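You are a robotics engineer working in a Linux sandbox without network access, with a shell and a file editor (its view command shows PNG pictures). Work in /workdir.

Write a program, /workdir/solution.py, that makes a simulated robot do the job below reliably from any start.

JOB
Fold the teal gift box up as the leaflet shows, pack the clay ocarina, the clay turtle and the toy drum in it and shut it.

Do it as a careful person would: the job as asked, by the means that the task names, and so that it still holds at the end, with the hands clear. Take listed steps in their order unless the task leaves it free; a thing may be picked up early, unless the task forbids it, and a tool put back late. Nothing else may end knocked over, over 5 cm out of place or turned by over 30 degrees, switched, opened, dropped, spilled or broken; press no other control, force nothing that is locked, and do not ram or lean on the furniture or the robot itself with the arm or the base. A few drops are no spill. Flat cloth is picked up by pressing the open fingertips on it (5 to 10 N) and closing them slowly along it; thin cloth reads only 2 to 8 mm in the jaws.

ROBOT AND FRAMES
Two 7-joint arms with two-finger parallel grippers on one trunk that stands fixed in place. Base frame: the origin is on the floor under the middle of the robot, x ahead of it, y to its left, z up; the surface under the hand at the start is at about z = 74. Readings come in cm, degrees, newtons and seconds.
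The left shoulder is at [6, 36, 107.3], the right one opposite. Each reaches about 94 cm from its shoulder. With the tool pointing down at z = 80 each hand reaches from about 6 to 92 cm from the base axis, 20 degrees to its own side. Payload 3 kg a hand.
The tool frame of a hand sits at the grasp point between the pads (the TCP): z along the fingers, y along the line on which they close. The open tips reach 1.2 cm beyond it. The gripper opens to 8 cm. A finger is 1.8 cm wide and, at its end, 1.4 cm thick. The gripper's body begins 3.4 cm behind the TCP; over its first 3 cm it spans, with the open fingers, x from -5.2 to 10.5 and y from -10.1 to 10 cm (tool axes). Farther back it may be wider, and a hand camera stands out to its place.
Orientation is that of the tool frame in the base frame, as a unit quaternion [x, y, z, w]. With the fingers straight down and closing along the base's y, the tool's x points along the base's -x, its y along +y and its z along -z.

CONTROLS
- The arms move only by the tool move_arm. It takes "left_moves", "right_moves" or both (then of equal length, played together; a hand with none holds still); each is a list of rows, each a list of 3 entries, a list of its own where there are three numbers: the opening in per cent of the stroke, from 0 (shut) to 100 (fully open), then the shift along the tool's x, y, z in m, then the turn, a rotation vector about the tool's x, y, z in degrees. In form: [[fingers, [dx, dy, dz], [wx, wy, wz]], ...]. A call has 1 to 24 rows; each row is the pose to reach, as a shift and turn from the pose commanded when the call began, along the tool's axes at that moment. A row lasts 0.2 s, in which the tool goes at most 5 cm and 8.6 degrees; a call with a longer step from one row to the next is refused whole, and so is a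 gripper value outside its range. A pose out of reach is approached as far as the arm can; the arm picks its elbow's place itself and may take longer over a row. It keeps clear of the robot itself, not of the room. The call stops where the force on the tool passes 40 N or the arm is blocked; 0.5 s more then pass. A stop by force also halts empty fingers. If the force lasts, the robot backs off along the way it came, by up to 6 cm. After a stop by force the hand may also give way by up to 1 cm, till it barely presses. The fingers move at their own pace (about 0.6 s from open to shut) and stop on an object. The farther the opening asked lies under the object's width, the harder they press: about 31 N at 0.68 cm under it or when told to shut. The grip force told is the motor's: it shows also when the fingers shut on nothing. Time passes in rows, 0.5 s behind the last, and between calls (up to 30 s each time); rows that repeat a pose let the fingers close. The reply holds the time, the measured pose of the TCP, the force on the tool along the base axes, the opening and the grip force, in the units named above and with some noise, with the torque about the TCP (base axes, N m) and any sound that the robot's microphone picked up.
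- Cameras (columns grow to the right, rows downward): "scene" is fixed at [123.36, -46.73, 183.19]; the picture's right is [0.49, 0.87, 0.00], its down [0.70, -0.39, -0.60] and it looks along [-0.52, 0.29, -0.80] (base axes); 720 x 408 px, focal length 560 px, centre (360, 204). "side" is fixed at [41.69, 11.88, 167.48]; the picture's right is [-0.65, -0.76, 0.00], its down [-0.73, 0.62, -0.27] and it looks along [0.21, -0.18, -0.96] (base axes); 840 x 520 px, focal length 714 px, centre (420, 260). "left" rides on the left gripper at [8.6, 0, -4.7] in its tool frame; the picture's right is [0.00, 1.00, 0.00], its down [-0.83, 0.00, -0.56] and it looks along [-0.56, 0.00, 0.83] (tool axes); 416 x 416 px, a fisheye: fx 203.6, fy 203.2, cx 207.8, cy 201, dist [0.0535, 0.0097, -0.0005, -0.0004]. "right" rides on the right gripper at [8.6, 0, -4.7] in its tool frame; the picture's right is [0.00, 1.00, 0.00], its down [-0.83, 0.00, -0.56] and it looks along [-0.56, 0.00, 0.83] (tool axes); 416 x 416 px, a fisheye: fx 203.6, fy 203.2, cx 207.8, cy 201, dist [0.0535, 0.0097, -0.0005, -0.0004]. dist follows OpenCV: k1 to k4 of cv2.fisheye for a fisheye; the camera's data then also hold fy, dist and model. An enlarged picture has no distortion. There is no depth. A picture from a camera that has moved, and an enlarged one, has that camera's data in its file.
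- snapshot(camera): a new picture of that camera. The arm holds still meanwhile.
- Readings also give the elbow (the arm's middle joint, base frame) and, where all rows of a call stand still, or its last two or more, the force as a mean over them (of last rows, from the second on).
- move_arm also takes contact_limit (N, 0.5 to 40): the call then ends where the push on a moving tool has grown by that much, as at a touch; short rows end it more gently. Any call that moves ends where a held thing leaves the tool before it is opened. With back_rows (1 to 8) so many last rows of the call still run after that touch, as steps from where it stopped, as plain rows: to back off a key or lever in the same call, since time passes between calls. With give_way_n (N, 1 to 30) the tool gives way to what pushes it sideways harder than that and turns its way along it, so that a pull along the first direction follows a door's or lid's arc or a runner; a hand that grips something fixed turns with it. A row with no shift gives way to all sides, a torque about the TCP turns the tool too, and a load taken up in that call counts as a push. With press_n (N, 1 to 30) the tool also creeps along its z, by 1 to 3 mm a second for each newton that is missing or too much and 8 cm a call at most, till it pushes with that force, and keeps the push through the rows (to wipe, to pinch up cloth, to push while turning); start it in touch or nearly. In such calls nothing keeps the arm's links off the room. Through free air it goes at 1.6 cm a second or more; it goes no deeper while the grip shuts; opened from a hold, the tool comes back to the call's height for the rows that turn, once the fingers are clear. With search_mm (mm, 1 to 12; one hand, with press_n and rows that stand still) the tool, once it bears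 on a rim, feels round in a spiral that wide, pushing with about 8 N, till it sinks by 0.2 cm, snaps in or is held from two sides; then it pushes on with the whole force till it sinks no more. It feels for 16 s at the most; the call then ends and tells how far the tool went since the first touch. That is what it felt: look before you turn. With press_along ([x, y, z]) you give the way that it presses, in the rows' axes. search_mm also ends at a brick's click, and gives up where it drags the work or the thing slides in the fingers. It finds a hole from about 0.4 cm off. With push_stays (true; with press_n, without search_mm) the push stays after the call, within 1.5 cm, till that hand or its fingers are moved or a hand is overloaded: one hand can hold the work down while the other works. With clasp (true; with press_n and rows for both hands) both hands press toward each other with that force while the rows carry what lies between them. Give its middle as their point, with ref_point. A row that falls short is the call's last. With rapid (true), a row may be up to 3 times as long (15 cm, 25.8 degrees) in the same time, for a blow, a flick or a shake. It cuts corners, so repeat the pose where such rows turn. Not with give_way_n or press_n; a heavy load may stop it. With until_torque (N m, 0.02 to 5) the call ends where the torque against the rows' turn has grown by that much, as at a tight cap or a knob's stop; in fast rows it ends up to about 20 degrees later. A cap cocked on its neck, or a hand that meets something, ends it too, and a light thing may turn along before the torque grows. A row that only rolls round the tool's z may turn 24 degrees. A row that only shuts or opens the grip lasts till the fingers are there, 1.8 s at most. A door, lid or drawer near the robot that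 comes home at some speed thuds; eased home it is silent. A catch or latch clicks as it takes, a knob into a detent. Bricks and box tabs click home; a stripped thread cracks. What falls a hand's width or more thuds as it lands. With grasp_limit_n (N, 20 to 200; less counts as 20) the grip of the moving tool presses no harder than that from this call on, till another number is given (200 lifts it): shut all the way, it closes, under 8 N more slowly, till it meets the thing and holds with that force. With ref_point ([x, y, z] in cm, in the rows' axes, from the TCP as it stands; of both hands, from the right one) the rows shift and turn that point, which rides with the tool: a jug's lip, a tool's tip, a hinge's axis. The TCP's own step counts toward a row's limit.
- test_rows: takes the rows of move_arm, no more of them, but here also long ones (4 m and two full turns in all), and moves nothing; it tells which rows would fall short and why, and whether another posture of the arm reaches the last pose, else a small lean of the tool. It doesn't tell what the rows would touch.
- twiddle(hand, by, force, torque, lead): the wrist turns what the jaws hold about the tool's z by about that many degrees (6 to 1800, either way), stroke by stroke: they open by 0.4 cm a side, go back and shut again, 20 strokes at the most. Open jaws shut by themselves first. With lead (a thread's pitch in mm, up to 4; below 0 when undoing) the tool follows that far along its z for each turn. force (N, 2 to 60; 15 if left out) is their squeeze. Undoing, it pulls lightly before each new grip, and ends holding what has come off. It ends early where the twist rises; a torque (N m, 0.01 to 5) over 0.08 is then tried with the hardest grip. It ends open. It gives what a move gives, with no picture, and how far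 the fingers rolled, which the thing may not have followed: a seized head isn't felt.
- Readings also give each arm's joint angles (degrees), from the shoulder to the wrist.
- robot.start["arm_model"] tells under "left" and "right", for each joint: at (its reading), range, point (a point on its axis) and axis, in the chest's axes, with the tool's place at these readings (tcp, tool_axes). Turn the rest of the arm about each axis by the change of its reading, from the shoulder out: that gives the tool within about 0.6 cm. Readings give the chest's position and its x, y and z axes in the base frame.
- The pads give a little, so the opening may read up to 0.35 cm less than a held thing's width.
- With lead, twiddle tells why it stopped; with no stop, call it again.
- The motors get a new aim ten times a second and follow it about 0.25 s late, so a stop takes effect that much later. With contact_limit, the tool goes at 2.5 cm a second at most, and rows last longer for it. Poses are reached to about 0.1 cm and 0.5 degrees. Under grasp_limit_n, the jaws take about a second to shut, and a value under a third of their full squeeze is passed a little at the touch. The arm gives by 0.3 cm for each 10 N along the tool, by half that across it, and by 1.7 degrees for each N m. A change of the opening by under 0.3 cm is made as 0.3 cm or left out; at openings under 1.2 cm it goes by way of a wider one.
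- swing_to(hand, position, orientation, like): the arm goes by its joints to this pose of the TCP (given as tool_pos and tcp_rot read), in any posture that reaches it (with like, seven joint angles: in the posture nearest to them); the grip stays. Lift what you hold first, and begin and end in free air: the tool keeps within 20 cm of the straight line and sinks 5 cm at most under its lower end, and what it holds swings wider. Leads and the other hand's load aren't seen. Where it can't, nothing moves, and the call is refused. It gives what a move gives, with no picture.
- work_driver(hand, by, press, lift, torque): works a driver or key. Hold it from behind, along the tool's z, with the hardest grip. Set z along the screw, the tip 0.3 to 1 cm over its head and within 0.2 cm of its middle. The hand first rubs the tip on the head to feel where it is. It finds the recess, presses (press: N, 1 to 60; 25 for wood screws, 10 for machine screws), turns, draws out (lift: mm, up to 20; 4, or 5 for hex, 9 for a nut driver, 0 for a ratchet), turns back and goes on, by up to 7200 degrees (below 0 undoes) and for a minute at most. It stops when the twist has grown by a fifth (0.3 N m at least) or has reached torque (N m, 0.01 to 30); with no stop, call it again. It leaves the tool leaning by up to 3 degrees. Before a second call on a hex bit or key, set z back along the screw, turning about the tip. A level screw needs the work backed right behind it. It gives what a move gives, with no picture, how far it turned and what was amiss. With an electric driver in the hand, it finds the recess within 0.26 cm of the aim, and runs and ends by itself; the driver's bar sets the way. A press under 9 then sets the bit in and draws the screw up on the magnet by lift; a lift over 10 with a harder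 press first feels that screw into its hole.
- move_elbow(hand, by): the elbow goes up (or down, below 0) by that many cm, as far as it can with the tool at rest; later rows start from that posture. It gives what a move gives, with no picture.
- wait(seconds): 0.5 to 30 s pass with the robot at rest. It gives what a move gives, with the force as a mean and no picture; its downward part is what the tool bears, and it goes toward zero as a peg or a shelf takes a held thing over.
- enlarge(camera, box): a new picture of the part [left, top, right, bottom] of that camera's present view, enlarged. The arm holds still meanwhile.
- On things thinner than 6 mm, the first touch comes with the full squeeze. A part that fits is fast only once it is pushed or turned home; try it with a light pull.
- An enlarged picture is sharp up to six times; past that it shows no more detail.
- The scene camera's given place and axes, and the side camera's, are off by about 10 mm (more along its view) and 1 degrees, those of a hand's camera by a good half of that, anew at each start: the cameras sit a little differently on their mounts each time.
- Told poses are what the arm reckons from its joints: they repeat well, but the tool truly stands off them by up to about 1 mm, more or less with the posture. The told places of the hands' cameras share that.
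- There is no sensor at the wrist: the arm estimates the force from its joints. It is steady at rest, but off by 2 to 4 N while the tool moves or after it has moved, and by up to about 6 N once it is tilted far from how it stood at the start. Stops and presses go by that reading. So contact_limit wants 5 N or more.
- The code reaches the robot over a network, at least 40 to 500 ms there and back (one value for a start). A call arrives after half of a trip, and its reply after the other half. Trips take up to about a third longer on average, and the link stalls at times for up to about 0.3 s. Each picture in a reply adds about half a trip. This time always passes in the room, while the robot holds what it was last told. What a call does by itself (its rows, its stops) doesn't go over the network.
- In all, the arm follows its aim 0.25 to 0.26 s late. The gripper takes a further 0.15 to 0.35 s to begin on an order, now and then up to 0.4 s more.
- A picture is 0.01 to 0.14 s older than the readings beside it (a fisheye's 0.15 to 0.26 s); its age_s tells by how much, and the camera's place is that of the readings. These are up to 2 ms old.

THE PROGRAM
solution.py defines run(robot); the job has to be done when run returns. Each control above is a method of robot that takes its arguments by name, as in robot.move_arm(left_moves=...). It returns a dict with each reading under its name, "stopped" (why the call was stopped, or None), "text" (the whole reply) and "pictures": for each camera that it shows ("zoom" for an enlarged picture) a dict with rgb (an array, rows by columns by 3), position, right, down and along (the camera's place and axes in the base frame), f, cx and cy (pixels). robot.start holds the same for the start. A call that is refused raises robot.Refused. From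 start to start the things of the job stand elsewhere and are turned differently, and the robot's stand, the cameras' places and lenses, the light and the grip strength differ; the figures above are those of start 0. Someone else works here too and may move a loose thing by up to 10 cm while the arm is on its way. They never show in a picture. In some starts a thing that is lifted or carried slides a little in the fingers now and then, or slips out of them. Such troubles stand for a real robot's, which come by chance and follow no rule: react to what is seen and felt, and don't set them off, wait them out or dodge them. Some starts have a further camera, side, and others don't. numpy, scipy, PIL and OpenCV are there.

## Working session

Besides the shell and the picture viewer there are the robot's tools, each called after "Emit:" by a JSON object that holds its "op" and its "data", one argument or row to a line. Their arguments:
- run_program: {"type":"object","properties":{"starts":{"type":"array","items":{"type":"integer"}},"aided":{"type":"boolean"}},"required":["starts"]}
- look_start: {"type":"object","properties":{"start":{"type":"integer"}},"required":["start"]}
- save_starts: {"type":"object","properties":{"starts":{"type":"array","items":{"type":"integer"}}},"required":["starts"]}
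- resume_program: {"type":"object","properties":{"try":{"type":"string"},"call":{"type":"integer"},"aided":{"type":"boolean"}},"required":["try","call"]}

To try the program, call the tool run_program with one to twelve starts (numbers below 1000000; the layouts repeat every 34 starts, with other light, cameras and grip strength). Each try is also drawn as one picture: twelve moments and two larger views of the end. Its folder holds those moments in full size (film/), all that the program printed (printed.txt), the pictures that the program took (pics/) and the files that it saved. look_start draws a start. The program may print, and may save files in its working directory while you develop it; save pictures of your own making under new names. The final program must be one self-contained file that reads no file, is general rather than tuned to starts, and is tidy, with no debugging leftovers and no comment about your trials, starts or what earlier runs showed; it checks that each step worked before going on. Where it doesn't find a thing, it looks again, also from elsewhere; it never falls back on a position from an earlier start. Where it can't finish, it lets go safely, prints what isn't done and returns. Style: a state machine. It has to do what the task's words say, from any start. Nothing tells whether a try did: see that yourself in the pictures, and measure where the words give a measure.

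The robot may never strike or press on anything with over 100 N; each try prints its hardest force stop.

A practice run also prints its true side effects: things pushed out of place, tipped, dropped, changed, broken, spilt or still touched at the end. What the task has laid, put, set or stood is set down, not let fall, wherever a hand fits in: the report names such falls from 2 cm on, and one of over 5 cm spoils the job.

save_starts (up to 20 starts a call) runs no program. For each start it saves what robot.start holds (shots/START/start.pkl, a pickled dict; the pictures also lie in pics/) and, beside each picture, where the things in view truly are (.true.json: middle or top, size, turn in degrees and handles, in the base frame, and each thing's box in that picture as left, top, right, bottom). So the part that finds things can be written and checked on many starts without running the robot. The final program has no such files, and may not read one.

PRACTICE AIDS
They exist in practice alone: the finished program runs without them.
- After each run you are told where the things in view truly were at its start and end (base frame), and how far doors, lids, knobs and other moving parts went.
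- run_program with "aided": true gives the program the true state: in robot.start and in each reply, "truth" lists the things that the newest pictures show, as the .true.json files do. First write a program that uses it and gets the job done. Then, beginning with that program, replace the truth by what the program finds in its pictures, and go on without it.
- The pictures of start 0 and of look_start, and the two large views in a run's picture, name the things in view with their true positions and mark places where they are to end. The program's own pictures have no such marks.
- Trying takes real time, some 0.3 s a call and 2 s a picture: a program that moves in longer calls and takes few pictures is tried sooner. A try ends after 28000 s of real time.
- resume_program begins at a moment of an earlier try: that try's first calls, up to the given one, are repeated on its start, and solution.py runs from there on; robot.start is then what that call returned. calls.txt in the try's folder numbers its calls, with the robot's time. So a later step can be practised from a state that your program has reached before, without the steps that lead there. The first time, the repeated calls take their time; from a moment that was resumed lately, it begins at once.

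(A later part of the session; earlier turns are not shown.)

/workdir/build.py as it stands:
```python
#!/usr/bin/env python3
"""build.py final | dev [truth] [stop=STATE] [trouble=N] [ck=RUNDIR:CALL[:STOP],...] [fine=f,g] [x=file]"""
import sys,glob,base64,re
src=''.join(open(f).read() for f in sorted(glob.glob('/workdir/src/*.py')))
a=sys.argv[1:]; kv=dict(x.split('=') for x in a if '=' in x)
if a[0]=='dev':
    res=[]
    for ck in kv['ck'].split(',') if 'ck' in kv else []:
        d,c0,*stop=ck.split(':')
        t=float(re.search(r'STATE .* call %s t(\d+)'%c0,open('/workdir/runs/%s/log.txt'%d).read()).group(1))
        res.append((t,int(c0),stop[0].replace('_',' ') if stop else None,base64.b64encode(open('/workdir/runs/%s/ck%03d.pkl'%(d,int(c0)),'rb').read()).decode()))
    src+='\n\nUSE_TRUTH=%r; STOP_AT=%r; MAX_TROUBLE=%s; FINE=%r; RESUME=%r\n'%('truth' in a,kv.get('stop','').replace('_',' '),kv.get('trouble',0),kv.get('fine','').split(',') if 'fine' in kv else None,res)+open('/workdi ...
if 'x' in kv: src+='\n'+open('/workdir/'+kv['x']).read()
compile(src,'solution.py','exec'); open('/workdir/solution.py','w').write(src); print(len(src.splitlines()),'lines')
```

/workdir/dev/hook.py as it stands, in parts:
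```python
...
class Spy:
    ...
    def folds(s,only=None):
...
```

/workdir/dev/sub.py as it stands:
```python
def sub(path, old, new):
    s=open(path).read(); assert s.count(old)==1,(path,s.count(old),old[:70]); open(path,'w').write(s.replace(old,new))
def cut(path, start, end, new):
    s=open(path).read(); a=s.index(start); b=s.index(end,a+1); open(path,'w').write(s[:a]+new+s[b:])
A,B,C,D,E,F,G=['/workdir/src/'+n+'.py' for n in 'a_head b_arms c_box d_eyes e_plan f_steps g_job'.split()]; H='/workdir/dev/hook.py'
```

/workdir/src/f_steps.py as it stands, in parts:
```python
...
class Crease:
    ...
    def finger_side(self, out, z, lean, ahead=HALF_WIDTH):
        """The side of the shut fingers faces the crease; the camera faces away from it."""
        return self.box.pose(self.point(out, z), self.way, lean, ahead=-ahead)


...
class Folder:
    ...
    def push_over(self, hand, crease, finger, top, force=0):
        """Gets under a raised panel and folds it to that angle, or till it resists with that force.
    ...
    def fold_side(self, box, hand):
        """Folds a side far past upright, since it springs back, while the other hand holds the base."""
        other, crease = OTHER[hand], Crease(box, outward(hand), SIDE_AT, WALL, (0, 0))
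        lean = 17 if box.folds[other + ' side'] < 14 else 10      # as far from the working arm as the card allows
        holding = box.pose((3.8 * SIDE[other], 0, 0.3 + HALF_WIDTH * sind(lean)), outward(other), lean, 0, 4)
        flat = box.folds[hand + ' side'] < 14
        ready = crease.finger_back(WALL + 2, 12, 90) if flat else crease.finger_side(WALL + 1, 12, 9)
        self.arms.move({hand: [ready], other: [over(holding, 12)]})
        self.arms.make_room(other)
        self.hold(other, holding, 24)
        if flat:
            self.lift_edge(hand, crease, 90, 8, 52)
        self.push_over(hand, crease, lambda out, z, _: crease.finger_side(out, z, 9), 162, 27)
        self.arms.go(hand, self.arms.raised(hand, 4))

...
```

```bash
cd /workdir && grep -l leant runs/123_*/log.txt runs/119_*/log.txt; grep -h leant runs/123_*/log.txt | cut -c1-400; for s in 190 195; do grep -E 'push_over|fold_side' runs/123_start$s/log.txt | cut -c1-220; done
```

```text
  23 t44 fold_side/send  L(3.77 0.01 12.10|-0 2 -1|4.0) R(-16.03 -0.00 11.87|-0 1 -0|0.0)  q [33.9, 35.2, 9.0, 102.7, 14.9, 31.6, -60.8] [-20.4, 14.0, 24.1, 135.6, -10.2, 32.1, 11.8]
  36 t73 push_over/send  R(-13.47 0.03 0.49|-1 -1 1|0.0) box -0.1 -0.3 t0  q [32.9, 49.7, 10.5, 97.9, 14.3, 22.1, -63.2] [-39.1, 40.0, 37.9, 130.5, -39.8, 22.5, -60.4]
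  37 t78 push_over/send  R(-5.88 -0.06 3.01|-3 -1 2|0.0) box -0.1 -0.3 t0 rs=134 q [32.9, 49.7, 10.5, 97.9, 14.3, 22.0, -63.2] [-32.4, 37.8, 40.7, 129.9, -37.2, 24.1, -53.5]
  38 t82 push_over/send  R(-5.06 -0.05 2.04|-8 3 13|0.0) box -0.1 -0.3 t0 rbe=-45 rs=152 rfe=-45 q [32.8, 49.7, 10.6, 97.8, 14.3, 22.0, -63.2] [-30.1, 39.2, 39.0, 128.9, -38.3, 23.2, -52.2]
  39 t84 push_over/send  R(-10.08 -0.03 3.84|-0 -1 0|0.0) box -0.1 -0.4 t0 rbe=-24 rs=82 rfe=-24 q [32.9, 49.7, 10.5, 97.8, 14.2, 22.2, -63.1] [-38.8, 36.0, 42.5, 131.8, -35.5, 24.9, -59.3]
  40 t85 fold_side/send  R(-10.12 -0.03 7.86|-1 -1 -1|0.0) box -0.1 -0.4 t0  q [32.9, 49.7, 10.5, 97.8, 14.2, 22.1, -63.1] [-45.4, 31.7, 50.4, 133.3, -31.5, 29.0, -61.5]
  46 t98 fold_side/send  L(15.95 0.01 11.96|0 2 -0|0.0) R(-3.75 -0.03 11.97|0 -1 1|4.0)  q [40.9, 27.4, -5.7, 112.0, 4.5, 40.6, 33.2] [9.5, 15.3, 6.8, 132.5, 15.6, 30.6, -87.6]
  61 t128 push_over/send  L(13.36 0.10 0.45|2 3 -2|0.0) box -0.0 -0.3 t0  q [16.0, 44.4, 19.6, 109.6, -14.3, 23.5, -46.9] [8.2, 32.4, 8.7, 129.1, 16.7, 16.8, -90.7]
  62 t134 push_over/send  L(5.71 0.06 3.03|3 3 1|0.0) box -0.0 -0.3 t0 ls=133 q [22.7, 47.1, 20.0, 98.9, -14.0, 30.7, -41.9] [8.2, 32.5, 8.7, 129.1, 16.7, 16.7, -90.7]
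  63 t137 push_over/send  L(4.92 -0.00 2.08|9 8 15|0.0) box -0.0 -0.3 t0 lbe=-37 ls=150 lfe=-37 q [16.0, 51.8, 28.1, 96.2, -26.5, 32.6, -34.3] [8.1, 32.5, 8.7, 129.0, 16.7, 16.7, -90.7]
  64 t139 push_over/send  L(9.94 0.03 3.89|-0 -0 1|0.0) box -0.0 -0.3 t0 lbe=-18 ls=81 lfe=-18 q [9.8, 45.5, 29.5, 105.5, -25.7, 30.3, -37.0] [8.1, 32.5, 8.7, 129.1, 16.7, 16.7, -90.7]
  65 t140 fold_side/send  L(9.95 0.07 7.82|-0 2 -1|0.0) box -0.0 -0.3 t0  q [7.7, 41.0, 32.2, 107.0, -23.5, 33.5, -38.0] [8.1, 32.5, 8.7, 129.1, 16.7, 16.7, -90.7]
  21 t33 fold_side/send  L(3.84 -0.00 12.01|-0 1 1|4.0) R(-15.89 0.02 11.99|-0 -0 0|0.0)  q [22.1, 26.4, 24.1, 121.8, 4.1, 22.2, -49.9] [-11.4, 2.1, 19.9, 151.6, -1.3, 26.4, -171.6]
  35 t60 push_over/send  R(-13.45 -0.06 0.58|-0 1 1|0.0)  q [11.6, 47.3, 30.5, 115.7, -33.5, 13.9, -25.3] [-3.4, 23.9, 14.9, 147.7, 21.9, 8.3, -102.5]
  36 t65 push_over/send  R(-5.91 -0.01 3.05|-3 2 3|0.0) rs=134 q [11.6, 47.3, 30.5, 115.6, -33.5, 13.9, -25.4] [6.6, 20.8, 14.3, 146.3, 19.3, 11.1, -90.1]
  37 t68 push_over/send  R(-5.09 -0.02 2.04|-5 -1 13|0.0) rs=152 rbe=-46 rfe=-46 q [11.6, 47.3, 30.5, 115.6, -33.5, 13.9, -25.4] [7.2, 23.1, 14.5, 145.4, 19.3, 9.6, -89.4]
  38 t70 push_over/send  R(-10.04 -0.05 3.89|0 2 -0|0.0) rs=81 rbe=-23 rfe=-23 q [11.6, 47.3, 30.5, 115.6, -33.5, 13.9, -25.4] [2.6, 18.0, 13.6, 148.3, 22.2, 12.8, -97.3]
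  39 t71 fold_side/send  R(-10.08 -0.04 7.78|1 2 1|0.0)  q [11.6, 47.3, 30.6, 115.7, -33.5, 13.9, -25.4] [2.9, 10.7, 12.9, 149.8, 20.8, 18.7, -95.1]
  45 t80 fold_side/send  L(15.87 -0.04 11.93|-0 2 0|0.0) R(-3.82 0.00 12.07|-1 1 0|4.0)  q [11.4, 18.1, 26.8, 130.3, -14.3, 34.1, -130.3] [4.9, 5.8, 17.9, 147.5, 18.8, 24.2, -85.1]
  60 t107 push_over/send  L(13.26 0.02 0.46|-1 1 -1|0.0)  q [30.3, 33.8, 9.5, 128.0, 7.0, 12.9, -57.6] [6.2, 26.9, 16.3, 143.8, 16.4, 7.0, -86.3]
  61 t113 push_over/send  L(5.62 0.08 3.03|0 2 4|0.0) ls=134 q [30.3, 36.2, 14.4, 118.3, -5.6, 20.1, -42.2] [6.1, 26.9, 16.3, 143.7, 16.3, 7.0, -86.3]
  62 t116 push_over/send  L(4.80 0.07 2.02|7 -2 13|0.0) lbe=-45 ls=152 lfe=-46 q [28.0, 38.9, 16.8, 116.5, -11.2, 19.9, -37.9] [6.2, 27.0, 16.3, 143.7, 16.3, 7.0, -86.3]
  63 t118 push_over/send  L(9.87 -0.01 3.82|-3 1 -1|0.0) lbe=-21 ls=81 lfe=-21 q [21.8, 32.6, 19.0, 125.0, -10.2, 18.2, -41.9] [6.2, 26.9, 16.3, 143.7, 16.3, 7.0, -86.3]
  64 t119 fold_side/send  L(9.87 -0.06 7.80|-2 1 -0|0.0)  q [19.3, 27.2, 22.0, 126.3, -8.0, 22.5, -42.9] [6.1, 26.9, 16.3, 143.7, 16.3, 7.0, -86.3]
```

```bash
cd /workdir && PYTHONPATH=dev python3 - <<'E'
from sub import *
sub(F,"""        lean = 17 if box.folds[other + ' side'] < 14 else 10      # as far from the working arm as the card allows
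""","""        lean, last_lean = (17, 9) if box.folds[other + ' side'] < 14 else (10, 15)    # these keep the forearms apart
""")
sub(F,"""        self.push_over(hand, crease, lambda out, z, _: crease.finger_side(out, z, 9), 162, 27)
""","""        self.push_over(hand, crease, lambda out, z, angle: crease.finger_side(
            out, z, np.interp(angle, (70, 120), (9, last_lean))), 162, 27)
""")
E
grep STATE runs/123_start190/log.txt runs/123_start195/log.txt | grep sides; ./build.py dev ck=123_start190:45:ears,123_start195:44:ears
```

```text
runs/123_start190/log.txt:STATE sides call 22 t40
runs/123_start190/log.txt:STATE sides call 45 t94
runs/123_start190/log.txt:STATE sides call 71 t147
runs/123_start195/log.txt:STATE sides call 20 t29
runs/123_start195/log.txt:STATE sides call 44 t76
runs/123_start195/log.txt:STATE sides call 69 t124
1836 lines
```

Emit:
{"op": "resume_program", "data": {
  "try": "123_start190",
  "call": 45,
  "aided": true
}}

```text
start 190: the program ran to its end; ended at 149 s after 25 calls; force stops 0; side effects: none; picture: runs/124_start190/film.png
truly, at the start (base frame, cm): teal gift box middle [67.9, -8.4, 74.1], turned 81.0 degrees; clay ocarina middle [89.1, 12.5, 75.1], turned 118.0 degrees; teal gift box inside top [67.7, -8.4, 74.3], turned 81.0 degrees; clay turtle middle [66.8, 12.0, 75.1], turned -58.0 degrees; toy drum middle [51.6, 13.0, 75.1], turned 153.0 degrees; leaflet middle [62.4, 29.2, 87.3], turned -4.0 degrees; teal gift box left lid wing middle [47.5, -14.5, 74.1], turned to 0.0 degrees (shut 90.0, open 0.0); teal gift box left back ear middle [56.8, -17.1, 74.1], turned to 0.0 degrees (shut 90.0, open 0.0); teal gift box lid middle [49.2, -5.6, 74.1], turned to 0.0 degrees (shut 90.0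, open 0.0); teal gift box back wall middle [58.3, -7.0, 74.1], turned to -0.0 degrees (shut 90.0, open 0.0); teal gift box left side middle [66.3, -18.5, 74.1], turned to -0.0 degrees (shut 90.0, open 0.0); teal gift box lid flap middle [40.5, -4.2, 74.1], turned to 0.0 degrees (shut 90.0, open 0.0); teal gift box right lid wing middle [50.2, 3.5, 74.1], turned to 0.0 degrees (shut 90.0, open 0.0); teal gift box right back ear middle [59.9, 3.1, 74.1], turned to 0.0 degrees (shut 90.0, open 0.0); teal gift box left front ear middle [76.0, -20.0, 74.1], turned to -0.0 degrees (shut 90.0, open 0.0); teal gift box right side middle [69.4, 1.7, 74.1], turned to -0.0 degrees (shut 90.0, open 0.0)
truly, at the end (base frame, cm): teal gift box middle [57.0, -16.0, 74.2], turned 90.0 degrees; clay ocarina middle [89.1, 12.5, 75.1], turned 118.0 degrees; teal gift box inside top [56.8, -16.0, 74.3], turned 90.0 degrees; clay turtle middle [66.8, 12.0, 75.1], turned -58.0 degrees; toy drum middle [51.6, 13.0, 75.1], turned 153.0 degrees; teal gift box left back ear middle [47.6, -25.2, 76.5], turned to -23.5 degrees (shut 90.0, open 0.0); teal gift box right back ear middle [47.4, -7.2, 76.5], turned to -16.2 degrees (shut 90.0, open 0.0); teal gift box left side middle [57.0, -24.0, 76.7], turned to 81.8 degrees (shut 90.0, open 0.0); teal gift box right side middle [56.9, -8.0, 76.7], turned to 80.7 degrees (shut 90.0, open 0.0); teal gift box left front ear middle [66.5, -25.1, 76.5], turned to -23.5 degrees (shut 90.0, open 0.0); teal gift box right front ear middle [66.6, -7.1, 76.5], turned to -16.2 degrees (shut 90.0, open 0.0); teal gift box left lid wing middle [37.8, -25.2, 74.2], turned to 0.0 degrees (shut 90.0, open 0.0); teal gift box right lid wing middle [37.7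, -7.0, 74.2], turned to 0.0 degrees (shut 90.0, open 0.0); teal gift box back wall middle [47.3, -16.1, 74.2], turned to 0.0 degrees (shut 90.0, open 0.0); teal gift box lid middle [38.1, -16.1, 74.2], turned to -0.0 degrees (shut 90.0, open 0.0); teal gift box front wall middle [66.7, -16.0, 74.2], turned to 0.0 degrees (shut 90.0, open 0.0)
truly, parts that move: teal gift box left lid wing turns from 90 (shut) to 0 (open) degrees: 0 at the start, 0 to 0 on the way, 0 at the end; teal gift box left back ear turns from 90 (shut) to 0 (open) degrees: 0 at the start, -44.6 to 0.2 on the way, -23.5 at the end; teal gift box lid turns from 90 (shut) to 0 (open) degrees: 0 at the start, 0 to 0 on the way, -0 at the end; teal gift box back wall turns from 90 (shut) to 0 (open) degrees: -0 at the start, -0 to -0 on the way, 0 at the end; teal gift box left side turns from 90 (shut) to 0 (open) degrees: -0 at the start, -0 to 151.7 on the way, 81.8 at the end; teal gift box lid flap turns from 90 (shut) to 0 (open) degrees: 0 at the start, 0 to 0 on the way, 0 at the end; teal gift box right lid wing turns from 90 (shut) to 0 (open) degrees: 0 at the start, 0 to 0 on the way, 0 at the end; teal gift box right back ear turns from 90 (shut) to 0 (open) degrees: 0 at the start, -34.2 to 0.1 on the way, -16.2 at the end
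The box is folded, packed and shut.
```

Emit:
{"op": "resume_program", "data": {
  "try": "123_start195",
  "call": 44,
  "aided": true
}}

```text
start 195: the program ran to its end; ended at 121 s after 23 calls; force stops 0; side effects: none; picture: runs/125_start195/film.png
truly, at the start (base frame, cm): teal gift box middle [46.8, -8.3, 74.1], turned -80.0 degrees; clay ocarina middle [81.4, 6.2, 75.1], turned -26.0 degrees; teal gift box inside top [47.0, -8.3, 74.3], turned -80.0 degrees; clay turtle middle [67.4, 13.1, 75.1], turned -11.0 degrees; toy drum middle [41.9, 10.4, 75.1], turned 178.0 degrees; leaflet middle [59.0, 32.2, 87.3], turned 1.0 degrees; teal gift box right side middle [48.5, -18.4, 74.1], turned to -0.0 degrees (shut 90.0, open 0.0); teal gift box right back ear middle [58.1, -16.8, 74.1], turned to 0.0 degrees (shut 90.0, open 0.0); teal gift box right front ear middle [38.9, -20.0, 74.1], turned to -0.0 degrees (shut 90.0, open 0.0); teal gift box left back ear middle [54.6, 3.4, 74.1], turned to 0.0 degrees (shut 90.0, open 0.0); teal gift box left lid wing middle [64.3, 3.9, 74.1], turned to 0.0 degrees (shut 90.0, open 0.0); teal gift box back wall middle [56.4, -6.7, 74.1], turned to -0.0 degrees (shut 90.0, open 0.0); teal gift box right lid wing middle [67.3, -14.1, 74.1], turned to 0.0 degrees (shut 90.0, open 0.0); teal gift box front wall middle [37.2, -10.0, 74.1], turned to -0.0 degrees (shut 90.0, open 0.0); teal gift box left side middle [45.1, 1.7, 74.1], turned to -0.0 degrees (shut 90.0, open 0.0); teal gift box wall top middle [34.4, -10.4, 74.1], turned to -0.0 degrees (shut 90.0, open 0.0)
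truly, at the end (base frame, cm): teal gift box middle [48.0, -13.8, 74.2], turned -89.0 degrees; clay ocarina middle [81.4, 6.2, 75.1], turned -26.0 degrees; teal gift box inside top [48.1, -13.8, 74.3], turned -89.0 degrees; clay turtle middle [67.4, 13.1, 75.1], turned -11.0 degrees; toy drum middle [41.9, 10.4, 75.1], turned 178.0 degrees; teal gift box left back ear middle [57.3, -4.5, 76.5], turned to -22.8 degrees (shut 90.0, open 0.0); teal gift box right back ear middle [57.6, -22.8, 76.5], turned to -23.0 degrees (shut 90.0, open 0.0); teal gift box left side middle [47.8, -5.7, 76.7], turned to 81.0 degrees (shut 90.0, open 0.0); teal gift box right side middle [48.1, -21.8, 76.7], turned to 81.1 degrees (shut 90.0, open 0.0); teal gift box left front ear middle [38.3, -4.7, 76.5], turned to -22.8 degrees (shut 90.0, open 0.0); teal gift box right front ear middle [38.6, -23.1, 76.5], turned to -23.0 degrees (shut 90.0, open 0.0); teal gift box left lid wing middle [67.1, -4.3, 74.2], turned to 0.1 degrees (shut 90.0, open 0.0); teal gift box right lid wing middle [67.3, -22.6, 74.2], turned to 0.0 degrees (shut 90.0, open 0.0); teal gift box back wall middle [57.7, -13.6, 74.2], turned to 0.0 degrees (shut 90.0, open 0.0); teal gift box lid middle [66.9, -13.5, 74.2], turned to -0.0 degrees (shut 90.0, open 0.0); teal gift box front wall middle [38.2, -13.9, 74.2], turned to 0.0 degrees (shut 90.0, open 0.0)
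truly, parts that move: teal gift box right side turns from 90 (shut) to 0 (open) degrees: -0 at the start, -7.2 to 152.2 on the way, 81.1 at the end; teal gift box right back ear turns from 90 (shut) to 0 (open) degrees: 0 at the start, -46.3 to 0.2 on the way, -23 at the end; teal gift box right front ear turns from 90 (shut) to 0 (open) degrees: -0 at the start, -46.4 to -0 on the way, -23 at the end; teal gift box left back ear turns from 90 (shut) to 0 (open) degrees: 0 at the start, -46 to 0.1 on the way, -22.8 at the end; teal gift box left lid wing turns from 90 (shut) to 0 (open) degrees: 0 at the start, 0 to 0.1 on the way, 0.1 at the end; teal gift box back wall turns from 90 (shut) to 0 (open) degrees: -0 at the start, -0.1 to -0 on the way, 0 at the end; teal gift box right lid wing turns from 90 (shut) to 0 (open) degrees: 0 at the start, 0 to 0 on the way, 0 at the end; teal gift box front wall turns from 90 (shut) to 0 (open) degrees: -0 at the start, -0 to 0.2 on the way, 0 at the end
The box is folded, packed and shut.
```

```bash
cd /workdir && cp dev/final_v3.py solution.py; python3 dev/gap.py 124 125; for r in runs/12[45]_*; do grep -E 'push_over|fold_side|END|##' $r/log.txt | cut -c1-220; done
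```

```text
124_start190 sides 1.4 #62 push_over bulge/bulge
125_start195 sides 1.0 #60 push_over bulge/bulge
  46 t98 fold_side/send  L(15.93 0.07 11.99|0 2 1|0.0) R(-3.76 0.06 11.99|-0 -0 -1|4.0)  q [41.0, 27.5, -5.8, 111.8, 4.4, 40.9, 32.9] [9.6, 15.2, 6.8, 132.7, 15.2, 30.5, -87.3]
  60 t127 push_over/send  L(13.36 0.02 0.52|1 3 -2|0.0) box -0.1 -0.3 t0  q [16.2, 44.4, 19.5, 109.4, -14.0, 24.0, -47.3] [8.3, 32.4, 8.6, 129.3, 16.3, 16.7, -90.2]
  61 t133 push_over/send  L(5.77 -0.06 3.03|2 -0 0|0.0) box -0.1 -0.4 t0 ls=131 q [18.4, 47.5, 23.4, 101.8, -11.4, 25.0, -46.2] [8.3, 32.4, 8.6, 129.3, 16.2, 16.7, -90.2]
  62 t136 push_over/send  L(4.90 -0.04 2.06|9 7 14|0.0) box -0.1 -0.4 t0 lbe=-34 ls=149 lfe=-34 q [19.5, 49.5, 23.0, 99.8, -11.7, 24.8, -45.9] [8.2, 32.4, 8.6, 129.2, 16.2, 16.7, -90.2]
  63 t139 push_over/send  L(9.96 0.06 3.82|-0 1 0|0.0) box -0.1 -0.4 t0 lbe=-16 ls=81 lfe=-16 q [18.0, 42.7, 21.0, 106.3, -13.3, 28.2, -45.2] [8.2, 32.4, 8.6, 129.2, 16.2, 16.7, -90.2]
  64 t140 fold_side/send  L(9.97 -0.02 7.70|1 2 -0|0.0) box -0.1 -0.4 t0  q [16.4, 38.2, 22.9, 107.4, -11.8, 31.7, -45.8] [8.2, 32.4, 8.6, 129.2, 16.1, 16.7, -90.2]
## The box is folded, packed and shut.
END t148 rbe=-24 rs=82 lbe=-16 ls=81 rfe=-24 rw=0 lw=0 bw=0 lfe=-16 l=-0 fw=0 wt=-0 iw=-0
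  45 t79 fold_side/send  L(15.88 -0.07 11.96|-1 1 -1|0.0) R(-3.83 0.09 11.89|0 1 -2|4.0)  q [11.4, 18.0, 26.8, 130.3, -14.3, 34.3, -130.3] [4.8, 6.2, 18.0, 147.4, 18.0, 23.8, -84.5]
  59 t106 push_over/send  L(13.15 -0.04 0.53|-2 -1 -2|0.0)  q [30.0, 33.8, 9.9, 127.9, 7.1, 13.2, -57.8] [6.2, 26.9, 16.0, 143.6, 15.3, 7.1, -85.5]
  60 t111 push_over/send  L(5.59 -0.01 2.86|2 -1 2|0.0) ls=134 q [28.9, 36.2, 16.0, 121.0, 7.0, 13.9, -54.6] [6.2, 27.0, 16.0, 143.6, 15.3, 7.1, -85.5]
  61 t114 push_over/send  L(4.79 -0.01 1.86|9 -2 14|0.0) lbe=-46 ls=152 lfe=-46 q [26.8, 38.9, 18.1, 119.3, 0.7, 13.2, -49.6] [6.2, 27.0, 16.0, 143.6, 15.3, 7.0, -85.5]
  62 t116 push_over/send  L(9.81 -0.05 3.83|-1 1 -1|0.0) lbe=-23 ls=81 lfe=-23 q [26.7, 31.8, 14.9, 125.4, -1.8, 17.3, -48.3] [6.2, 27.0, 16.0, 143.6, 15.3, 7.0, -85.4]
  63 t117 fold_side/send  L(9.82 -0.07 7.77|-2 1 -1|0.0)  q [25.0, 26.2, 16.9, 126.7, -0.6, 21.5, -48.7] [6.1, 26.9, 16.1, 143.6, 15.3, 7.0, -85.5]
## The box is folded, packed and shut.
END t120 rbe=-23 rs=81 lbe=-23 ls=81 rfe=-23 rw=0 lw=0 bw=0 lfe=-23 l=-0 fw=0 wt=-0 iw=-0
```

```bash
cd /workdir && ./build.py final && cp solution.py dev/final_v4.py && awk 'length>125' solution.py | wc -l; python3 -m pyflakes solution.py 2>&1 | head; diff dev/final_v3.py solution.py
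```

```text
1705 lines
0
python3.13: No module named pyflakes
1020c1020,1021
<         holding = box.pose((3.8 * SIDE[other], 0, 0.45), outward(other), 10, 0, 4)
---
>         lean, last_lean = (17, 9) if box.folds[other + ' side'] < 14 else (10, 15)    # these keep the forearms apart
>         holding = box.pose((3.8 * SIDE[other], 0, 0.3 + HALF_WIDTH * sind(lean)), outward(other), lean, 0, 4)
1023a1025
>         self.arms.make_room(other)
1027c1029,1030
<         self.push_over(hand, crease, lambda out, z, _: crease.finger_side(out, z, 9), 162, 27)
---
>         self.push_over(hand, crease, lambda out, z, angle: crease.finger_side(
>             out, z, np.interp(angle, (70, 120), (9, last_lean))), 162, 27)
1082,1083c1085,1086
<             out, z = crease.on_panel(angle, crease.length)
<             lag = np.interp(angle, (10, 25, 60, 100), (0.8, 0.6, 0.2, 0.6))
---
>             out, z = crease.on_panel(angle, crease.length - np.interp(angle, (35, 65), (0.25, 0)))
>             lag = np.interp(angle, (10, 18, 25, 60, 100), (0.4, 0.6, 0.5, 0.2, 0.6))
1089,1090c1092,1093
<             self.lift_edge(hand, crease, head, 4.5, 52)
<         self.arms.go(hand, *[crease.finger_back(crease.length + 0.8, z, head, 10) for z in (2.2, 0.3)], at(10))
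---
>             self.lift_edge(hand, crease, head, 4.5, 62)
>         self.arms.go(hand, *[crease.finger_back(crease.length + 0.8, z, head, 10) for z in (2.2, 0.5)], at(10))
1697c1700
< VISITS = {'survey': 4, 'place': 4, 'sides': 9, 'ears': 8, 'front wall': 8, 'inner wall': 8, 'tabs': 6, 'back wall': 9,
---
> VISITS = {'survey': 4, 'place': 4, 'sides': 9, 'ears': 8, 'front wall': 12, 'inner wall': 8, 'tabs': 6, 'back wall': 9,
```

Emit:
{"op": "run_program", "data": {
  "starts": [238,240,244,247,250,253,256,259,262,265,268,271]
}}

```text
start 238: the program ran to its end; ended at 793 s after 370 calls; force stops 0; side effects: none; picture: runs/126_start238/film.png
truly, at the start (base frame, cm): teal gift box middle [58.2, -15.0, 74.1], turned -91.0 degrees; clay ocarina middle [72.7, 8.8, 75.1], turned -10.0 degrees; teal gift box inside top [58.4, -15.0, 74.3], turned -91.0 degrees; clay turtle middle [60.0, 6.8, 75.1], turned 84.0 degrees; toy drum middle [53.0, 8.3, 75.1], turned 108.0 degrees; leaflet middle [56.7, 23.9, 87.3], turned 1.0 degrees; teal gift box right front ear middle [48.3, -25.0, 74.1], turned to -0.0 degrees (shut 90.0, open 0.0); teal gift box right side middle [58.0, -25.2, 74.1], turned to -0.0 degrees (shut 90.0, open 0.0); teal gift box front wall middle [48.5, -14.8, 74.1], turned to -0.0 degrees (shut 90.0, open 0.0); teal gift box wall top middle [45.6, -14.7, 74.1], turned to -0.0 degrees (shut 90.0, open 0.0); teal gift box inner wall middle [42.8, -14.7, 74.1], turned to 0.0 degrees (shut 90.0, open 0.0); teal gift box right back ear middle [67.7, -25.4, 74.1], turned to 0.0 degrees (shut 90.0, open 0.0); teal gift box left front ear middle [48.7, -4.6, 74.1], turned to -0.0 degrees (shut 90.0, open 0.0); teal gift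 box back wall middle [68.0, -15.3, 74.1], turned to -0.0 degrees (shut 90.0, open 0.0); teal gift box left side middle [58.5, -4.8, 74.1], turned to -0.0 degrees (shut 90.0, open 0.0); teal gift box left back ear middle [68.2, -5.1, 74.1], turned to 0.0 degrees (shut 90.0, open 0.0)
truly, at the end (base frame, cm): teal gift box middle [56.3, -7.5, 74.1], turned 89.0 degrees; clay ocarina middle [55.2, -4.4, 75.4], turned 123.0 degrees; teal gift box inside top [56.1, -7.5, 74.3], turned 89.0 degrees; clay turtle middle [55.2, -10.1, 75.4], turned 54.0 degrees; toy drum middle [59.8, -8.1, 75.4], turned 32.0 degrees; leaflet middle [56.6, 23.8, 87.3], turned 1.0 degrees; teal gift box left lid wing middle [55.7, -14.7, 77.1], turned to 90.5 degrees (shut 90.0, open 0.0); teal gift box right lid wing middle [56.0, -0.3, 77.1], turned to 90.7 degrees (shut 90.0, open 0.0); teal gift box left side middle [56.1, -15.1, 76.7], turned to 91.5 degrees (shut 90.0, open 0.0); teal gift box right side middle [56.5, 0.1, 76.7], turned to 90.0 degrees (shut 90.0, open 0.0); teal gift box lid middle [55.6, -7.5, 79.0], turned to 94.2 degrees (shut 90.0, open 0.0); teal gift box wall top middle [63.2, -7.7, 79.3], turned to 85.9 degrees (shut 90.0, open 0.0); teal gift box right back ear middle [49.6, -2.6, 76.7], turned to 89.5 degrees (shut 90.0, open 0.0); teal gift box left back ear middle [49.4, -12.1, 76.6], turned to 89.5 degrees (shut 90.0, open 0.0); teal gift box left front ear middle [63.0, -12.3, 76.6], turned to 89.6 degrees (shut 90.0, open 0.0); teal gift box right front ear middle [63.3, -3.0, 76.7], turned to 89.6 degrees (shut 90.0, open 0.0)
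truly, parts that move: teal gift box right front ear turns from 90 (shut) to 0 (open) degrees: -0 at the start, -53.9 to 160 on the way, 89.6 at the end; teal gift box right side turns from 90 (shut) to 0 (open) degrees: -0 at the start, -0 to 154.4 on the way, 90 at the end; teal gift box front wall turns from 90 (shut) to 0 (open) degrees: -0 at the start, -0 to 90.5 on the way, 89.5 at the end; teal gift box wall top turns from 90 (shut) to 0 (open) degrees: -0 at the start, -0 to 97.8 on the way, 85.9 at the end; teal gift box inner wall turns from 90 (shut) to 0 (open) degrees: 0 at the start, -1.5 to 109.3 on the way, 93.3 at the end; teal gift box right back ear turns from 90 (shut) to 0 (open) degrees: 0 at the start, -53.9 to 164.4 on the way, 89.5 at the end; teal gift box left front ear turns from 90 (shut) to 0 (open) degrees: -0 at the start, -46.3 to 161.5 on the way, 89.6 at the end; teal gift box back wall turns from 90 (shut) to 0 (open) degrees: -0 at the start, -0 to 90.5 on the way, 87.6 at the end
Trouble with pack: stopped in row 9 (left hand): the arm was blocked (forearm on something outside); the commanded pose is now the measured one
The box is folded, packed and shut.

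start 240: the program ran to its end; ended at 865 s after 425 calls; force stops 1, the hardest at 40 N; side effects: none; picture: runs/126_start240/film.png
truly, at the start (base frame, cm): teal gift box middle [59.5, -3.9, 74.1], turned 91.0 degrees; clay ocarina middle [64.4, 14.5, 75.1], turned -19.0 degrees; teal gift box inside top [59.3, -3.9, 74.3], turned 91.0 degrees; clay turtle middle [65.9, 21.5, 75.1], turned 170.0 degrees; toy drum middle [43.8, 14.4, 75.1], turned 152.0 degrees; teal gift box left side middle [59.7, -14.1, 74.1], turned to -0.0 degrees (shut 90.0, open 0.0); teal gift box left back ear middle [50.0, -14.4, 74.1], turned to 0.0 degrees (shut 90.0, open 0.0); leaflet middle [59.8, 38.0, 87.3], turned 5.0 degrees; teal gift box left front ear middle [69.5, -13.9, 74.1], turned to -0.0 degrees (shut 90.0, open 0.0); teal gift box left lid wing middle [40.5, -13.5, 74.1], turned to 0.0 degrees (shut 90.0, open 0.0); teal gift box back wall middle [49.7, -4.2, 74.1], turned to -0.0 degrees (shut 90.0, open 0.0); teal gift box lid middle [40.5, -4.4, 74.1], turned to 0.0 degrees (shut 90.0, open 0.0); teal gift box front wall middle [69.2, -3.7, 74.1], turned to -0.0 degrees (shut 90.0, open 0.0); teal gift box wall top middle [72.1, -3.6, 74.1], turned to -0.0 degrees (shut 90.0, open 0.0); teal gift box inner wall middle [74.9, -3.5, 74.1], turned to 0.0 degrees (shut 90.0, open 0.0); teal gift box right side middle [59.2, 6.3, 74.1], turned to -0.0 degrees (shut 90.0, open 0.0)
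truly, at the end (base frame, cm): teal gift box middle [59.0, -3.4, 74.1], turned 89.0 degrees; clay ocarina middle [57.3, -6.6, 75.4], turned 60.0 degrees; teal gift box inside top [58.8, -3.4, 74.3], turned 89.0 degrees; clay turtle middle [57.2, 0.1, 75.4], turned 110.0 degrees; toy drum middle [61.9, -4.1, 75.4], turned -78.0 degrees; teal gift box right lid wing middle [58.6, 3.8, 77.0], turned to 91.0 degrees (shut 90.0, open 0.0); teal gift box right side middle [59.1, 4.3, 76.7], turned to 89.7 degrees (shut 90.0, open 0.0); teal gift box left lid wing middle [58.4, -10.5, 77.0], turned to 91.5 degrees (shut 90.0, open 0.0); teal gift box left side middle [58.9, -11.0, 76.7], turned to 90.4 degrees (shut 90.0, open 0.0); teal gift box lid middle [58.3, -3.4, 79.0], turned to 94.7 degrees (shut 90.0, open 0.0); teal gift box right back ear middle [52.2, 1.5, 76.7], turned to 89.7 degrees (shut 90.0, open 0.0); teal gift box wall top middle [65.8, -3.5, 79.3], turned to 83.2 degrees (shut 90.0, open 0.0); teal gift box left back ear middle [52.1, -8.1, 76.7], turned to 89.5 degrees (shut 90.0, open 0.0); teal gift box right front ear middle [65.9, 1.3, 76.7], turned to 89.6 degrees (shut 90.0, open 0.0); teal gift box left front ear middle [65.8, -8.2, 76.7], turned to 89.6 degrees (shut 90.0, open 0.0); teal gift box back wall middle [51.7, -3.3, 76.7], turned to 87.7 degrees (shut 90.0, open 0.0)
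truly, parts that move: teal gift box left side turns from 90 (shut) to 0 (open) degrees: -0 at the start, -3.6 to 155.9 on the way, 90.4 at the end; teal gift box left back ear turns from 90 (shut) to 0 (open) degrees: 0 at the start, -60.3 to 168.1 on the way, 89.5 at the end; teal gift box left front ear turns from 90 (shut) to 0 (open) degrees: -0 at the start, -60.7 to 163.8 on the way, 89.6 at the end; teal gift box left lid wing turns from 90 (shut) to 0 (open) degrees: 0 at the start, 0 to 171.5 on the way, 91.5 at the end; teal gift box back wall turns from 90 (shut) to 0 (open) degrees: -0 at the start, -0.9 to 90.5 on the way, 87.7 at the end; teal gift box lid turns from 90 (shut) to 0 (open) degrees: 0 at the start, -0.6 to 94.7 on the way, 94.7 at the end; teal gift box front wall turns from 90 (shut) to 0 (open) degrees: -0 at the start, -0.1 to 90.5 on the way, 89.5 at the end; teal gift box wall top turns from 90 (shut) to 0 (open) degrees: -0 at the start, -0 to 97.4 on the way, 83.2 at the end
Trouble with pack: the clay ocarina was missed
The box is folded, packed and shut.

start 244: the program ran to its end; ended at 878 s after 394 calls; force stops 0; side effects: none; picture: runs/126_start244/film.png
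truly, at the start (base frame, cm): teal gift box middle [51.8, -1.6, 74.1], turned -114.0 degrees; clay ocarina middle [69.7, 21.8, 75.1], turned -45.0 degrees; teal gift box inside top [52.0, -1.7, 74.3], turned -114.0 degrees; clay turtle middle [70.3, 11.7, 75.1], turned -14.0 degrees; toy drum middle [61.8, 17.7, 75.1], turned 70.0 degrees; leaflet middle [58.5, 37.2, 87.3], turned 2.0 degrees; teal gift box right back ear middle [56.4, -14.9, 74.1], turned to 0.0 degrees (shut 90.0, open 0.0); teal gift box right lid wing middle [65.6, -17.8, 74.1], turned to 0.0 degrees (shut 90.0, open 0.0); teal gift box back wall middle [60.7, -5.6, 74.1], turned to -0.0 degrees (shut 90.0, open 0.0); teal gift box lid middle [69.1, -9.4, 74.1], turned to 0.0 degrees (shut 90.0, open 0.0); teal gift box right side middle [47.6, -10.9, 74.1], turned to -0.0 degrees (shut 90.0, open 0.0); teal gift box lid flap middle [77.0, -13.0, 74.1], turned to 0.0 degrees (shut 90.0, open 0.0); teal gift box left lid wing middle [73.1, -1.2, 74.1], turned to 0.0 degrees (shut 90.0, open 0.0); teal gift box left back ear middle [64.8, 3.7, 74.1], turned to 0.0 degrees (shut 90.0, open 0.0); teal gift box right front ear middle [38.7, -6.9, 74.1], turned to -0.0 degrees (shut 90.0, open 0.0); teal gift box left side middle [56.0, 7.7, 74.1], turned to -0.0 degrees (shut 90.0, open 0.0)
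truly, at the end (base frame, cm): teal gift box middle [56.4, -4.9, 74.1], turned 89.0 degrees; clay ocarina middle [55.0, -1.8, 75.4], turned 105.0 degrees; teal gift box inside top [56.3, -4.9, 74.3], turned 89.0 degrees; clay turtle middle [55.1, -7.6, 75.4], turned 72.0 degrees; toy drum middle [59.8, -5.5, 75.4], turned 137.0 degrees; teal gift box right lid wing middle [56.0, 2.2, 77.0], turned to 90.9 degrees (shut 90.0, open 0.0); teal gift box right side middle [56.5, 2.7, 76.7], turned to 89.7 degrees (shut 90.0, open 0.0); teal gift box left lid wing middle [55.9, -12.1, 77.0], turned to 91.2 degrees (shut 90.0, open 0.0); teal gift box left side middle [56.4, -12.5, 76.7], turned to 91.2 degrees (shut 90.0, open 0.0); teal gift box lid middle [55.7, -4.9, 78.9], turned to 95.1 degrees (shut 90.0, open 0.0); teal gift box right back ear middle [49.6, -0.1, 76.7], turned to 89.5 degrees (shut 90.0, open 0.0); teal gift box wall top middle [63.3, -5.0, 79.3], turned to 86.6 degrees (shut 90.0, open 0.0); teal gift box left back ear middle [49.5, -9.6, 76.6], turned to 89.5 degrees (shut 90.0, open 0.0); teal gift box right front ear middle [63.3, -0.3, 76.7], turned to 89.6 degrees (shut 90.0, open 0.0); teal gift box left front ear middle [63.2, -9.7, 76.6], turned to 89.6 degrees (shut 90.0, open 0.0); teal gift box back wall middle [49.2, -4.9, 76.7], turned to 87.7 degrees (shut 90.0, open 0.0)
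truly, parts that move: teal gift box right back ear turns from 90 (shut) to 0 (open) degrees: 0 at the start, -48.2 to 162.7 on the way, 89.5 at the end; teal gift box right lid wing turns from 90 (shut) to 0 (open) degrees: 0 at the start, 0 to 170 on the way, 90.9 at the end; teal gift box back wall turns from 90 (shut) to 0 (open) degrees: -0 at the start, -0.2 to 90.5 on the way, 87.7 at the end; teal gift box lid turns from 90 (shut) to 0 (open) degrees: 0 at the start, -0.7 to 95.1 on the way, 95.1 at the end; teal gift box right side turns from 90 (shut) to 0 (open) degrees: -0 at the start, -8.4 to 152.7 on the way, 89.7 at the end; teal gift box lid flap turns from 90 (shut) to 0 (open) degrees: 0 at the start, 0 to 112 on the way, 84.6 at the end; teal gift box left lid wing turns from 90 (shut) to 0 (open) degrees: 0 at the start, 0 to 171 on the way, 91.2 at the end; teal gift box left back ear turns from 90 (shut) to 0 (open) degrees: 0 at the start, -48.3 to 165.1 on the way, 89.5 at the end
The box is folded, packed and shut.

start 247: the program ran to its end; ended at 615 s after 275 calls; force stops 0; side effects: none; picture: runs/126_start247/film.png
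truly, at the start (base frame, cm): teal gift box middle [51.4, -10.8, 74.1], turned 108.0 degrees; clay ocarina middle [72.5, 4.1, 75.1], turned 40.0 degrees; teal gift box inside top [51.2, -10.9, 74.3], turned 108.0 degrees; clay turtle middle [52.6, 6.5, 75.1], turned -141.0 degrees; toy drum middle [40.8, 9.4, 75.1], turned -163.0 degrees; leaflet middle [47.4, 25.2, 87.3], turned 1.0 degrees; teal gift box left side middle [54.6, -20.5, 74.1], turned to -0.0 degrees (shut 90.0, open 0.0); teal gift box left back ear middle [45.4, -23.5, 74.1], turned to 0.0 degrees (shut 90.0, open 0.0); teal gift box left front ear middle [63.8, -17.4, 74.1], turned to -0.0 degrees (shut 90.0, open 0.0); teal gift box back wall middle [42.1, -13.9, 74.1], turned to -0.0 degrees (shut 90.0, open 0.0); teal gift box front wall middle [60.6, -7.8, 74.1], turned to -0.0 degrees (shut 90.0, open 0.0); teal gift box right front ear middle [57.4, 1.9, 74.1], turned to -0.0 degrees (shut 90.0, open 0.0); teal gift box right side middle [48.2, -1.1, 74.1], turned to -0.0 degrees (shut 90.0, open 0.0); teal gift box wall top middle [63.4, -6.9, 74.1], turned to -0.0 degrees (shut 90.0, open 0.0); teal gift box left lid wing middle [36.0, -25.5, 74.1], turned to 0.0 degrees (shut 90.0, open 0.0); teal gift box inner wall middle [66.1, -6.0, 74.1], turned to -0.0 degrees (shut 90.0, open 0.0)
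truly, at the end (base frame, cm): teal gift box middle [57.6, -12.6, 74.2], turned 90.0 degrees; clay ocarina middle [72.5, 4.1, 75.1], turned 40.0 degrees; teal gift box inside top [57.4, -12.6, 74.3], turned 90.0 degrees; clay turtle middle [52.6, 6.5, 75.1], turned -141.0 degrees; toy drum middle [40.8, 9.4, 75.1], turned -163.0 degrees; teal gift box right back ear middle [50.3, -7.4, 77.1], turned to 81.9 degrees (shut 90.0, open 0.0); teal gift box left back ear middle [50.5, -17.8, 77.1], turned to 84.8 degrees (shut 90.0, open 0.0); teal gift box right side middle [57.6, -4.6, 76.7], turned to 82.1 degrees (shut 90.0, open 0.0); teal gift box left side middle [57.6, -20.6, 76.7], turned to 82.4 degrees (shut 90.0, open 0.0); leaflet middle [47.4, 25.2, 87.3], turned 1.0 degrees; teal gift box right lid wing middle [38.3, -3.5, 74.2], turned to 0.1 degrees (shut 90.0, open 0.0); teal gift box left lid wing middle [38.4, -21.8, 74.2], turned to 0.0 degrees (shut 90.0, open 0.0); teal gift box back wall middle [47.8, -12.6, 74.2], turned to -0.0 degrees (shut 90.0, open 0.0); teal gift box left front ear middle [64.7, -17.7, 77.1], turned to 83.7 degrees (shut 90.0, open 0.0); teal gift box right front ear middle [64.8, -7.5, 77.1], turned to 82.3 degrees (shut 90.0, open 0.0); teal gift box lid middle [38.6, -12.7, 74.2], turned to -0.0 degrees (shut 90.0, open 0.0)
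truly, parts that move: teal gift box left side turns from 90 (shut) to 0 (open) degrees: -0 at the start, -0 to 153 on the way, 82.4 at the end; teal gift box left back ear turns from 90 (shut) to 0 (open) degrees: 0 at the start, -48.8 to 163.7 on the way, 84.8 at the end; teal gift box left front ear turns from 90 (shut) to 0 (open) degrees: -0 at the start, -48.8 to 160.2 on the way, 83.7 at the end; teal gift box back wall turns from 90 (shut) to 0 (open) degrees: -0 at the start, -0.5 to 1 on the way, -0 at the end; teal gift box front wall turns from 90 (shut) to 0 (open) degrees: -0 at the start, -0.1 to 69.4 on the way, 10.6 at the end; teal gift box right front ear turns from 90 (shut) to 0 (open) degrees: -0 at the start, -45.7 to 160.1 on the way, 82.3 at the end; teal gift box right side turns from 90 (shut) to 0 (open) degrees: -0 at the start, -0 to 152 on the way, 82.1 at the end; teal gift box wall top turns from 90 (shut) to 0 (open) degrees: -0 at the start, -0 to 82 on the way, 37.9 at the end
Not done: inner wall, tabs, back wall, wings, pack, shut

start 250: the program ran to its end; ended at 805 s after 391 calls; force stops 0; side effects: none; picture: runs/126_start250/film.png
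truly, at the start (base frame, cm): teal gift box middle [67.3, -9.9, 74.1], turned 112.0 degrees; clay ocarina middle [76.1, 12.0, 75.1], turned -167.0 degrees; teal gift box inside top [67.1, -9.9, 74.3], turned 112.0 degrees; clay turtle middle [38.9, 10.4, 75.1], turned -169.0 degrees; toy drum middle [55.1, 8.5, 75.1], turned 104.0 degrees; leaflet middle [53.4, 29.8, 87.3], turned -1.0 degrees; teal gift box left back ear middle [62.0, -22.9, 74.1], turned to 0.0 degrees (shut 90.0, open 0.0); teal gift box left lid wing middle [52.7, -25.4, 74.1], turned to 0.0 degrees (shut 90.0, open 0.0); teal gift box back wall middle [58.2, -13.4, 74.1], turned to -0.0 degrees (shut 90.0, open 0.0); teal gift box left side middle [71.0, -19.4, 74.1], turned to -0.0 degrees (shut 90.0, open 0.0); teal gift box lid middle [49.7, -16.8, 74.1], turned to 0.0 degrees (shut 90.0, open 0.0); teal gift box lid flap middle [41.6, -20.0, 74.1], turned to 0.0 degrees (shut 90.0, open 0.0); teal gift box right back ear middle [54.5, -3.9, 74.1], turned to 0.0 degrees (shut 90.0, open 0.0); teal gift box right lid wing middle [46.0, -8.5, 74.1], turned to 0.0 degrees (shut 90.0, open 0.0); teal gift box left front ear middle [80.1, -15.8, 74.1], turned to -0.0 degrees (shut 90.0, open 0.0); teal gift box right side middle [63.5, -0.4, 74.1], turned to -0.0 degrees (shut 90.0, open 0.0)
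truly, at the end (base frame, cm): teal gift box middle [58.2, -4.3, 74.1], turned 90.0 degrees; clay ocarina middle [56.8, -7.8, 75.4], turned 92.0 degrees; teal gift box inside top [58.0, -4.3, 74.3], turned 90.0 degrees; clay turtle middle [57.3, -1.6, 75.4], turned -49.0 degrees; toy drum middle [61.3, -4.9, 75.4], turned 177.0 degrees; teal gift box right lid wing middle [57.7, 2.9, 77.0], turned to 90.1 degrees (shut 90.0, open 0.0); teal gift box left lid wing middle [57.7, -11.4, 77.0], turned to 90.9 degrees (shut 90.0, open 0.0); teal gift box right side middle [58.2, 3.4, 76.7], turned to 89.6 degrees (shut 90.0, open 0.0); teal gift box left side middle [58.2, -11.9, 76.7], turned to 89.8 degrees (shut 90.0, open 0.0); leaflet middle [53.4, 29.8, 87.3], turned -1.0 degrees; teal gift box lid middle [57.5, -4.3, 79.0], turned to 94.6 degrees (shut 90.0, open 0.0); teal gift box right back ear middle [51.4, 0.5, 76.7], turned to 89.6 degrees (shut 90.0, open 0.0); teal gift box wall top middle [65.1, -4.2, 79.3], turned to 86.5 degrees (shut 90.0, open 0.0); teal gift box left back ear middle [51.4, -9.1, 76.7], turned to 89.5 degrees (shut 90.0, open 0.0); teal gift box right front ear middle [65.0, 0.5, 76.7], turned to 89.6 degrees (shut 90.0, open 0.0); teal gift box left front ear middle [65.1, -9.0, 76.7], turned to 89.6 degrees (shut 90.0, open 0.0)
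truly, parts that move: teal gift box left back ear turns from 90 (shut) to 0 (open) degrees: 0 at the start, -38.6 to 161.9 on the way, 89.5 at the end; teal gift box left lid wing turns from 90 (shut) to 0 (open) degrees: 0 at the start, 0 to 171.5 on the way, 90.9 at the end; teal gift box back wall turns from 90 (shut) to 0 (open) degrees: -0 at the start, -0.5 to 90.5 on the way, 86.6 at the end; teal gift box left side turns from 90 (shut) to 0 (open) degrees: -0 at the start, -0 to 150.1 on the way, 89.8 at the end; teal gift box lid turns from 90 (shut) to 0 (open) degrees: 0 at the start, -0.7 to 94.6 on the way, 94.6 at the end; teal gift box lid flap turns from 90 (shut) to 0 (open) degrees: 0 at the start, 0 to 104.4 on the way, 85.1 at the end; teal gift box right back ear turns from 90 (shut) to 0 (open) degrees: 0 at the start, -41 to 160.7 on the way, 89.6 at the end; teal gift box right lid wing turns from 90 (shut) to 0 (open) degrees: 0 at the start, 0 to 170.3 on the way, 90.1 at the end
The box is folded, packed and shut.

start 253: the program ran to its end; ended at 790 s after 372 calls; force stops 0; side effects: none; picture: runs/126_start253/film.png
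truly, at the start (base frame, cm): teal gift box middle [53.0, -5.7, 74.1], turned -92.0 degrees; clay ocarina middle [66.3, 11.3, 75.1], turned 101.0 degrees; teal gift box inside top [53.1, -5.7, 74.3], turned -92.0 degrees; clay turtle middle [57.2, 10.2, 75.1], turned 64.0 degrees; toy drum middle [46.3, 12.6, 75.1], turned 154.0 degrees; leaflet middle [55.0, 27.4, 87.3], turned 2.0 degrees; teal gift box right side middle [52.6, -15.9, 74.1], turned to -0.0 degrees (shut 90.0, open 0.0); teal gift box right back ear middle [62.3, -16.3, 74.1], turned to 0.0 degrees (shut 90.0, open 0.0); teal gift box back wall middle [62.7, -6.1, 74.1], turned to -0.0 degrees (shut 90.0, open 0.0); teal gift box right front ear middle [42.9, -15.6, 74.1], turned to -0.0 degrees (shut 90.0, open 0.0); teal gift box right lid wing middle [71.9, -15.6, 74.1], turned to 0.0 degrees (shut 90.0, open 0.0); teal gift box front wall middle [43.3, -5.4, 74.1], turned to -0.0 degrees (shut 90.0, open 0.0); teal gift box lid middle [71.9, -6.4, 74.1], turned to 0.0 degrees (shut 90.0, open 0.0); teal gift box wall top middle [40.4, -5.3, 74.1], turned to -0.0 degrees (shut 90.0, open 0.0); teal gift box left side middle [53.4, 4.5, 74.1], turned to -0.0 degrees (shut 90.0, open 0.0); teal gift box left back ear middle [63.0, 4.1, 74.1], turned to 0.0 degrees (shut 90.0, open 0.0)
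truly, at the end (base frame, cm): teal gift box middle [56.1, -7.4, 74.1], turned 89.0 degrees; clay ocarina middle [54.7, -4.2, 75.4], turned 90.0 degrees; teal gift box inside top [55.9, -7.4, 74.3], turned 89.0 degrees; clay turtle middle [55.2, -10.1, 75.4], turned 33.0 degrees; toy drum middle [59.6, -6.9, 75.4], turned 73.0 degrees; teal gift box right lid wing middle [55.7, -0.2, 77.0], turned to 89.9 degrees (shut 90.0, open 0.0); teal gift box left lid wing middle [55.5, -14.6, 77.0], turned to 89.8 degrees (shut 90.0, open 0.0); teal gift box right side middle [56.2, 0.3, 76.7], turned to 90.0 degrees (shut 90.0, open 0.0); teal gift box left side middle [56.0, -14.9, 76.7], turned to 91.4 degrees (shut 90.0, open 0.0); leaflet middle [55.0, 27.4, 87.3], turned 2.0 degrees; teal gift box lid middle [55.4, -7.3, 78.9], turned to 94.9 degrees (shut 90.0, open 0.0); teal gift box right back ear middle [49.3, -2.5, 76.7], turned to 89.5 degrees (shut 90.0, open 0.0); teal gift box wall top middle [63.0, -7.5, 79.3], turned to 87.4 degrees (shut 90.0, open 0.0); teal gift box left back ear middle [49.2, -12.0, 76.6], turned to 89.5 degrees (shut 90.0, open 0.0); teal gift box right front ear middle [63.0, -2.7, 76.7], turned to 89.6 degrees (shut 90.0, open 0.0); teal gift box left front ear middle [62.9, -12.1, 76.6], turned to 89.6 degrees (shut 90.0, open 0.0)
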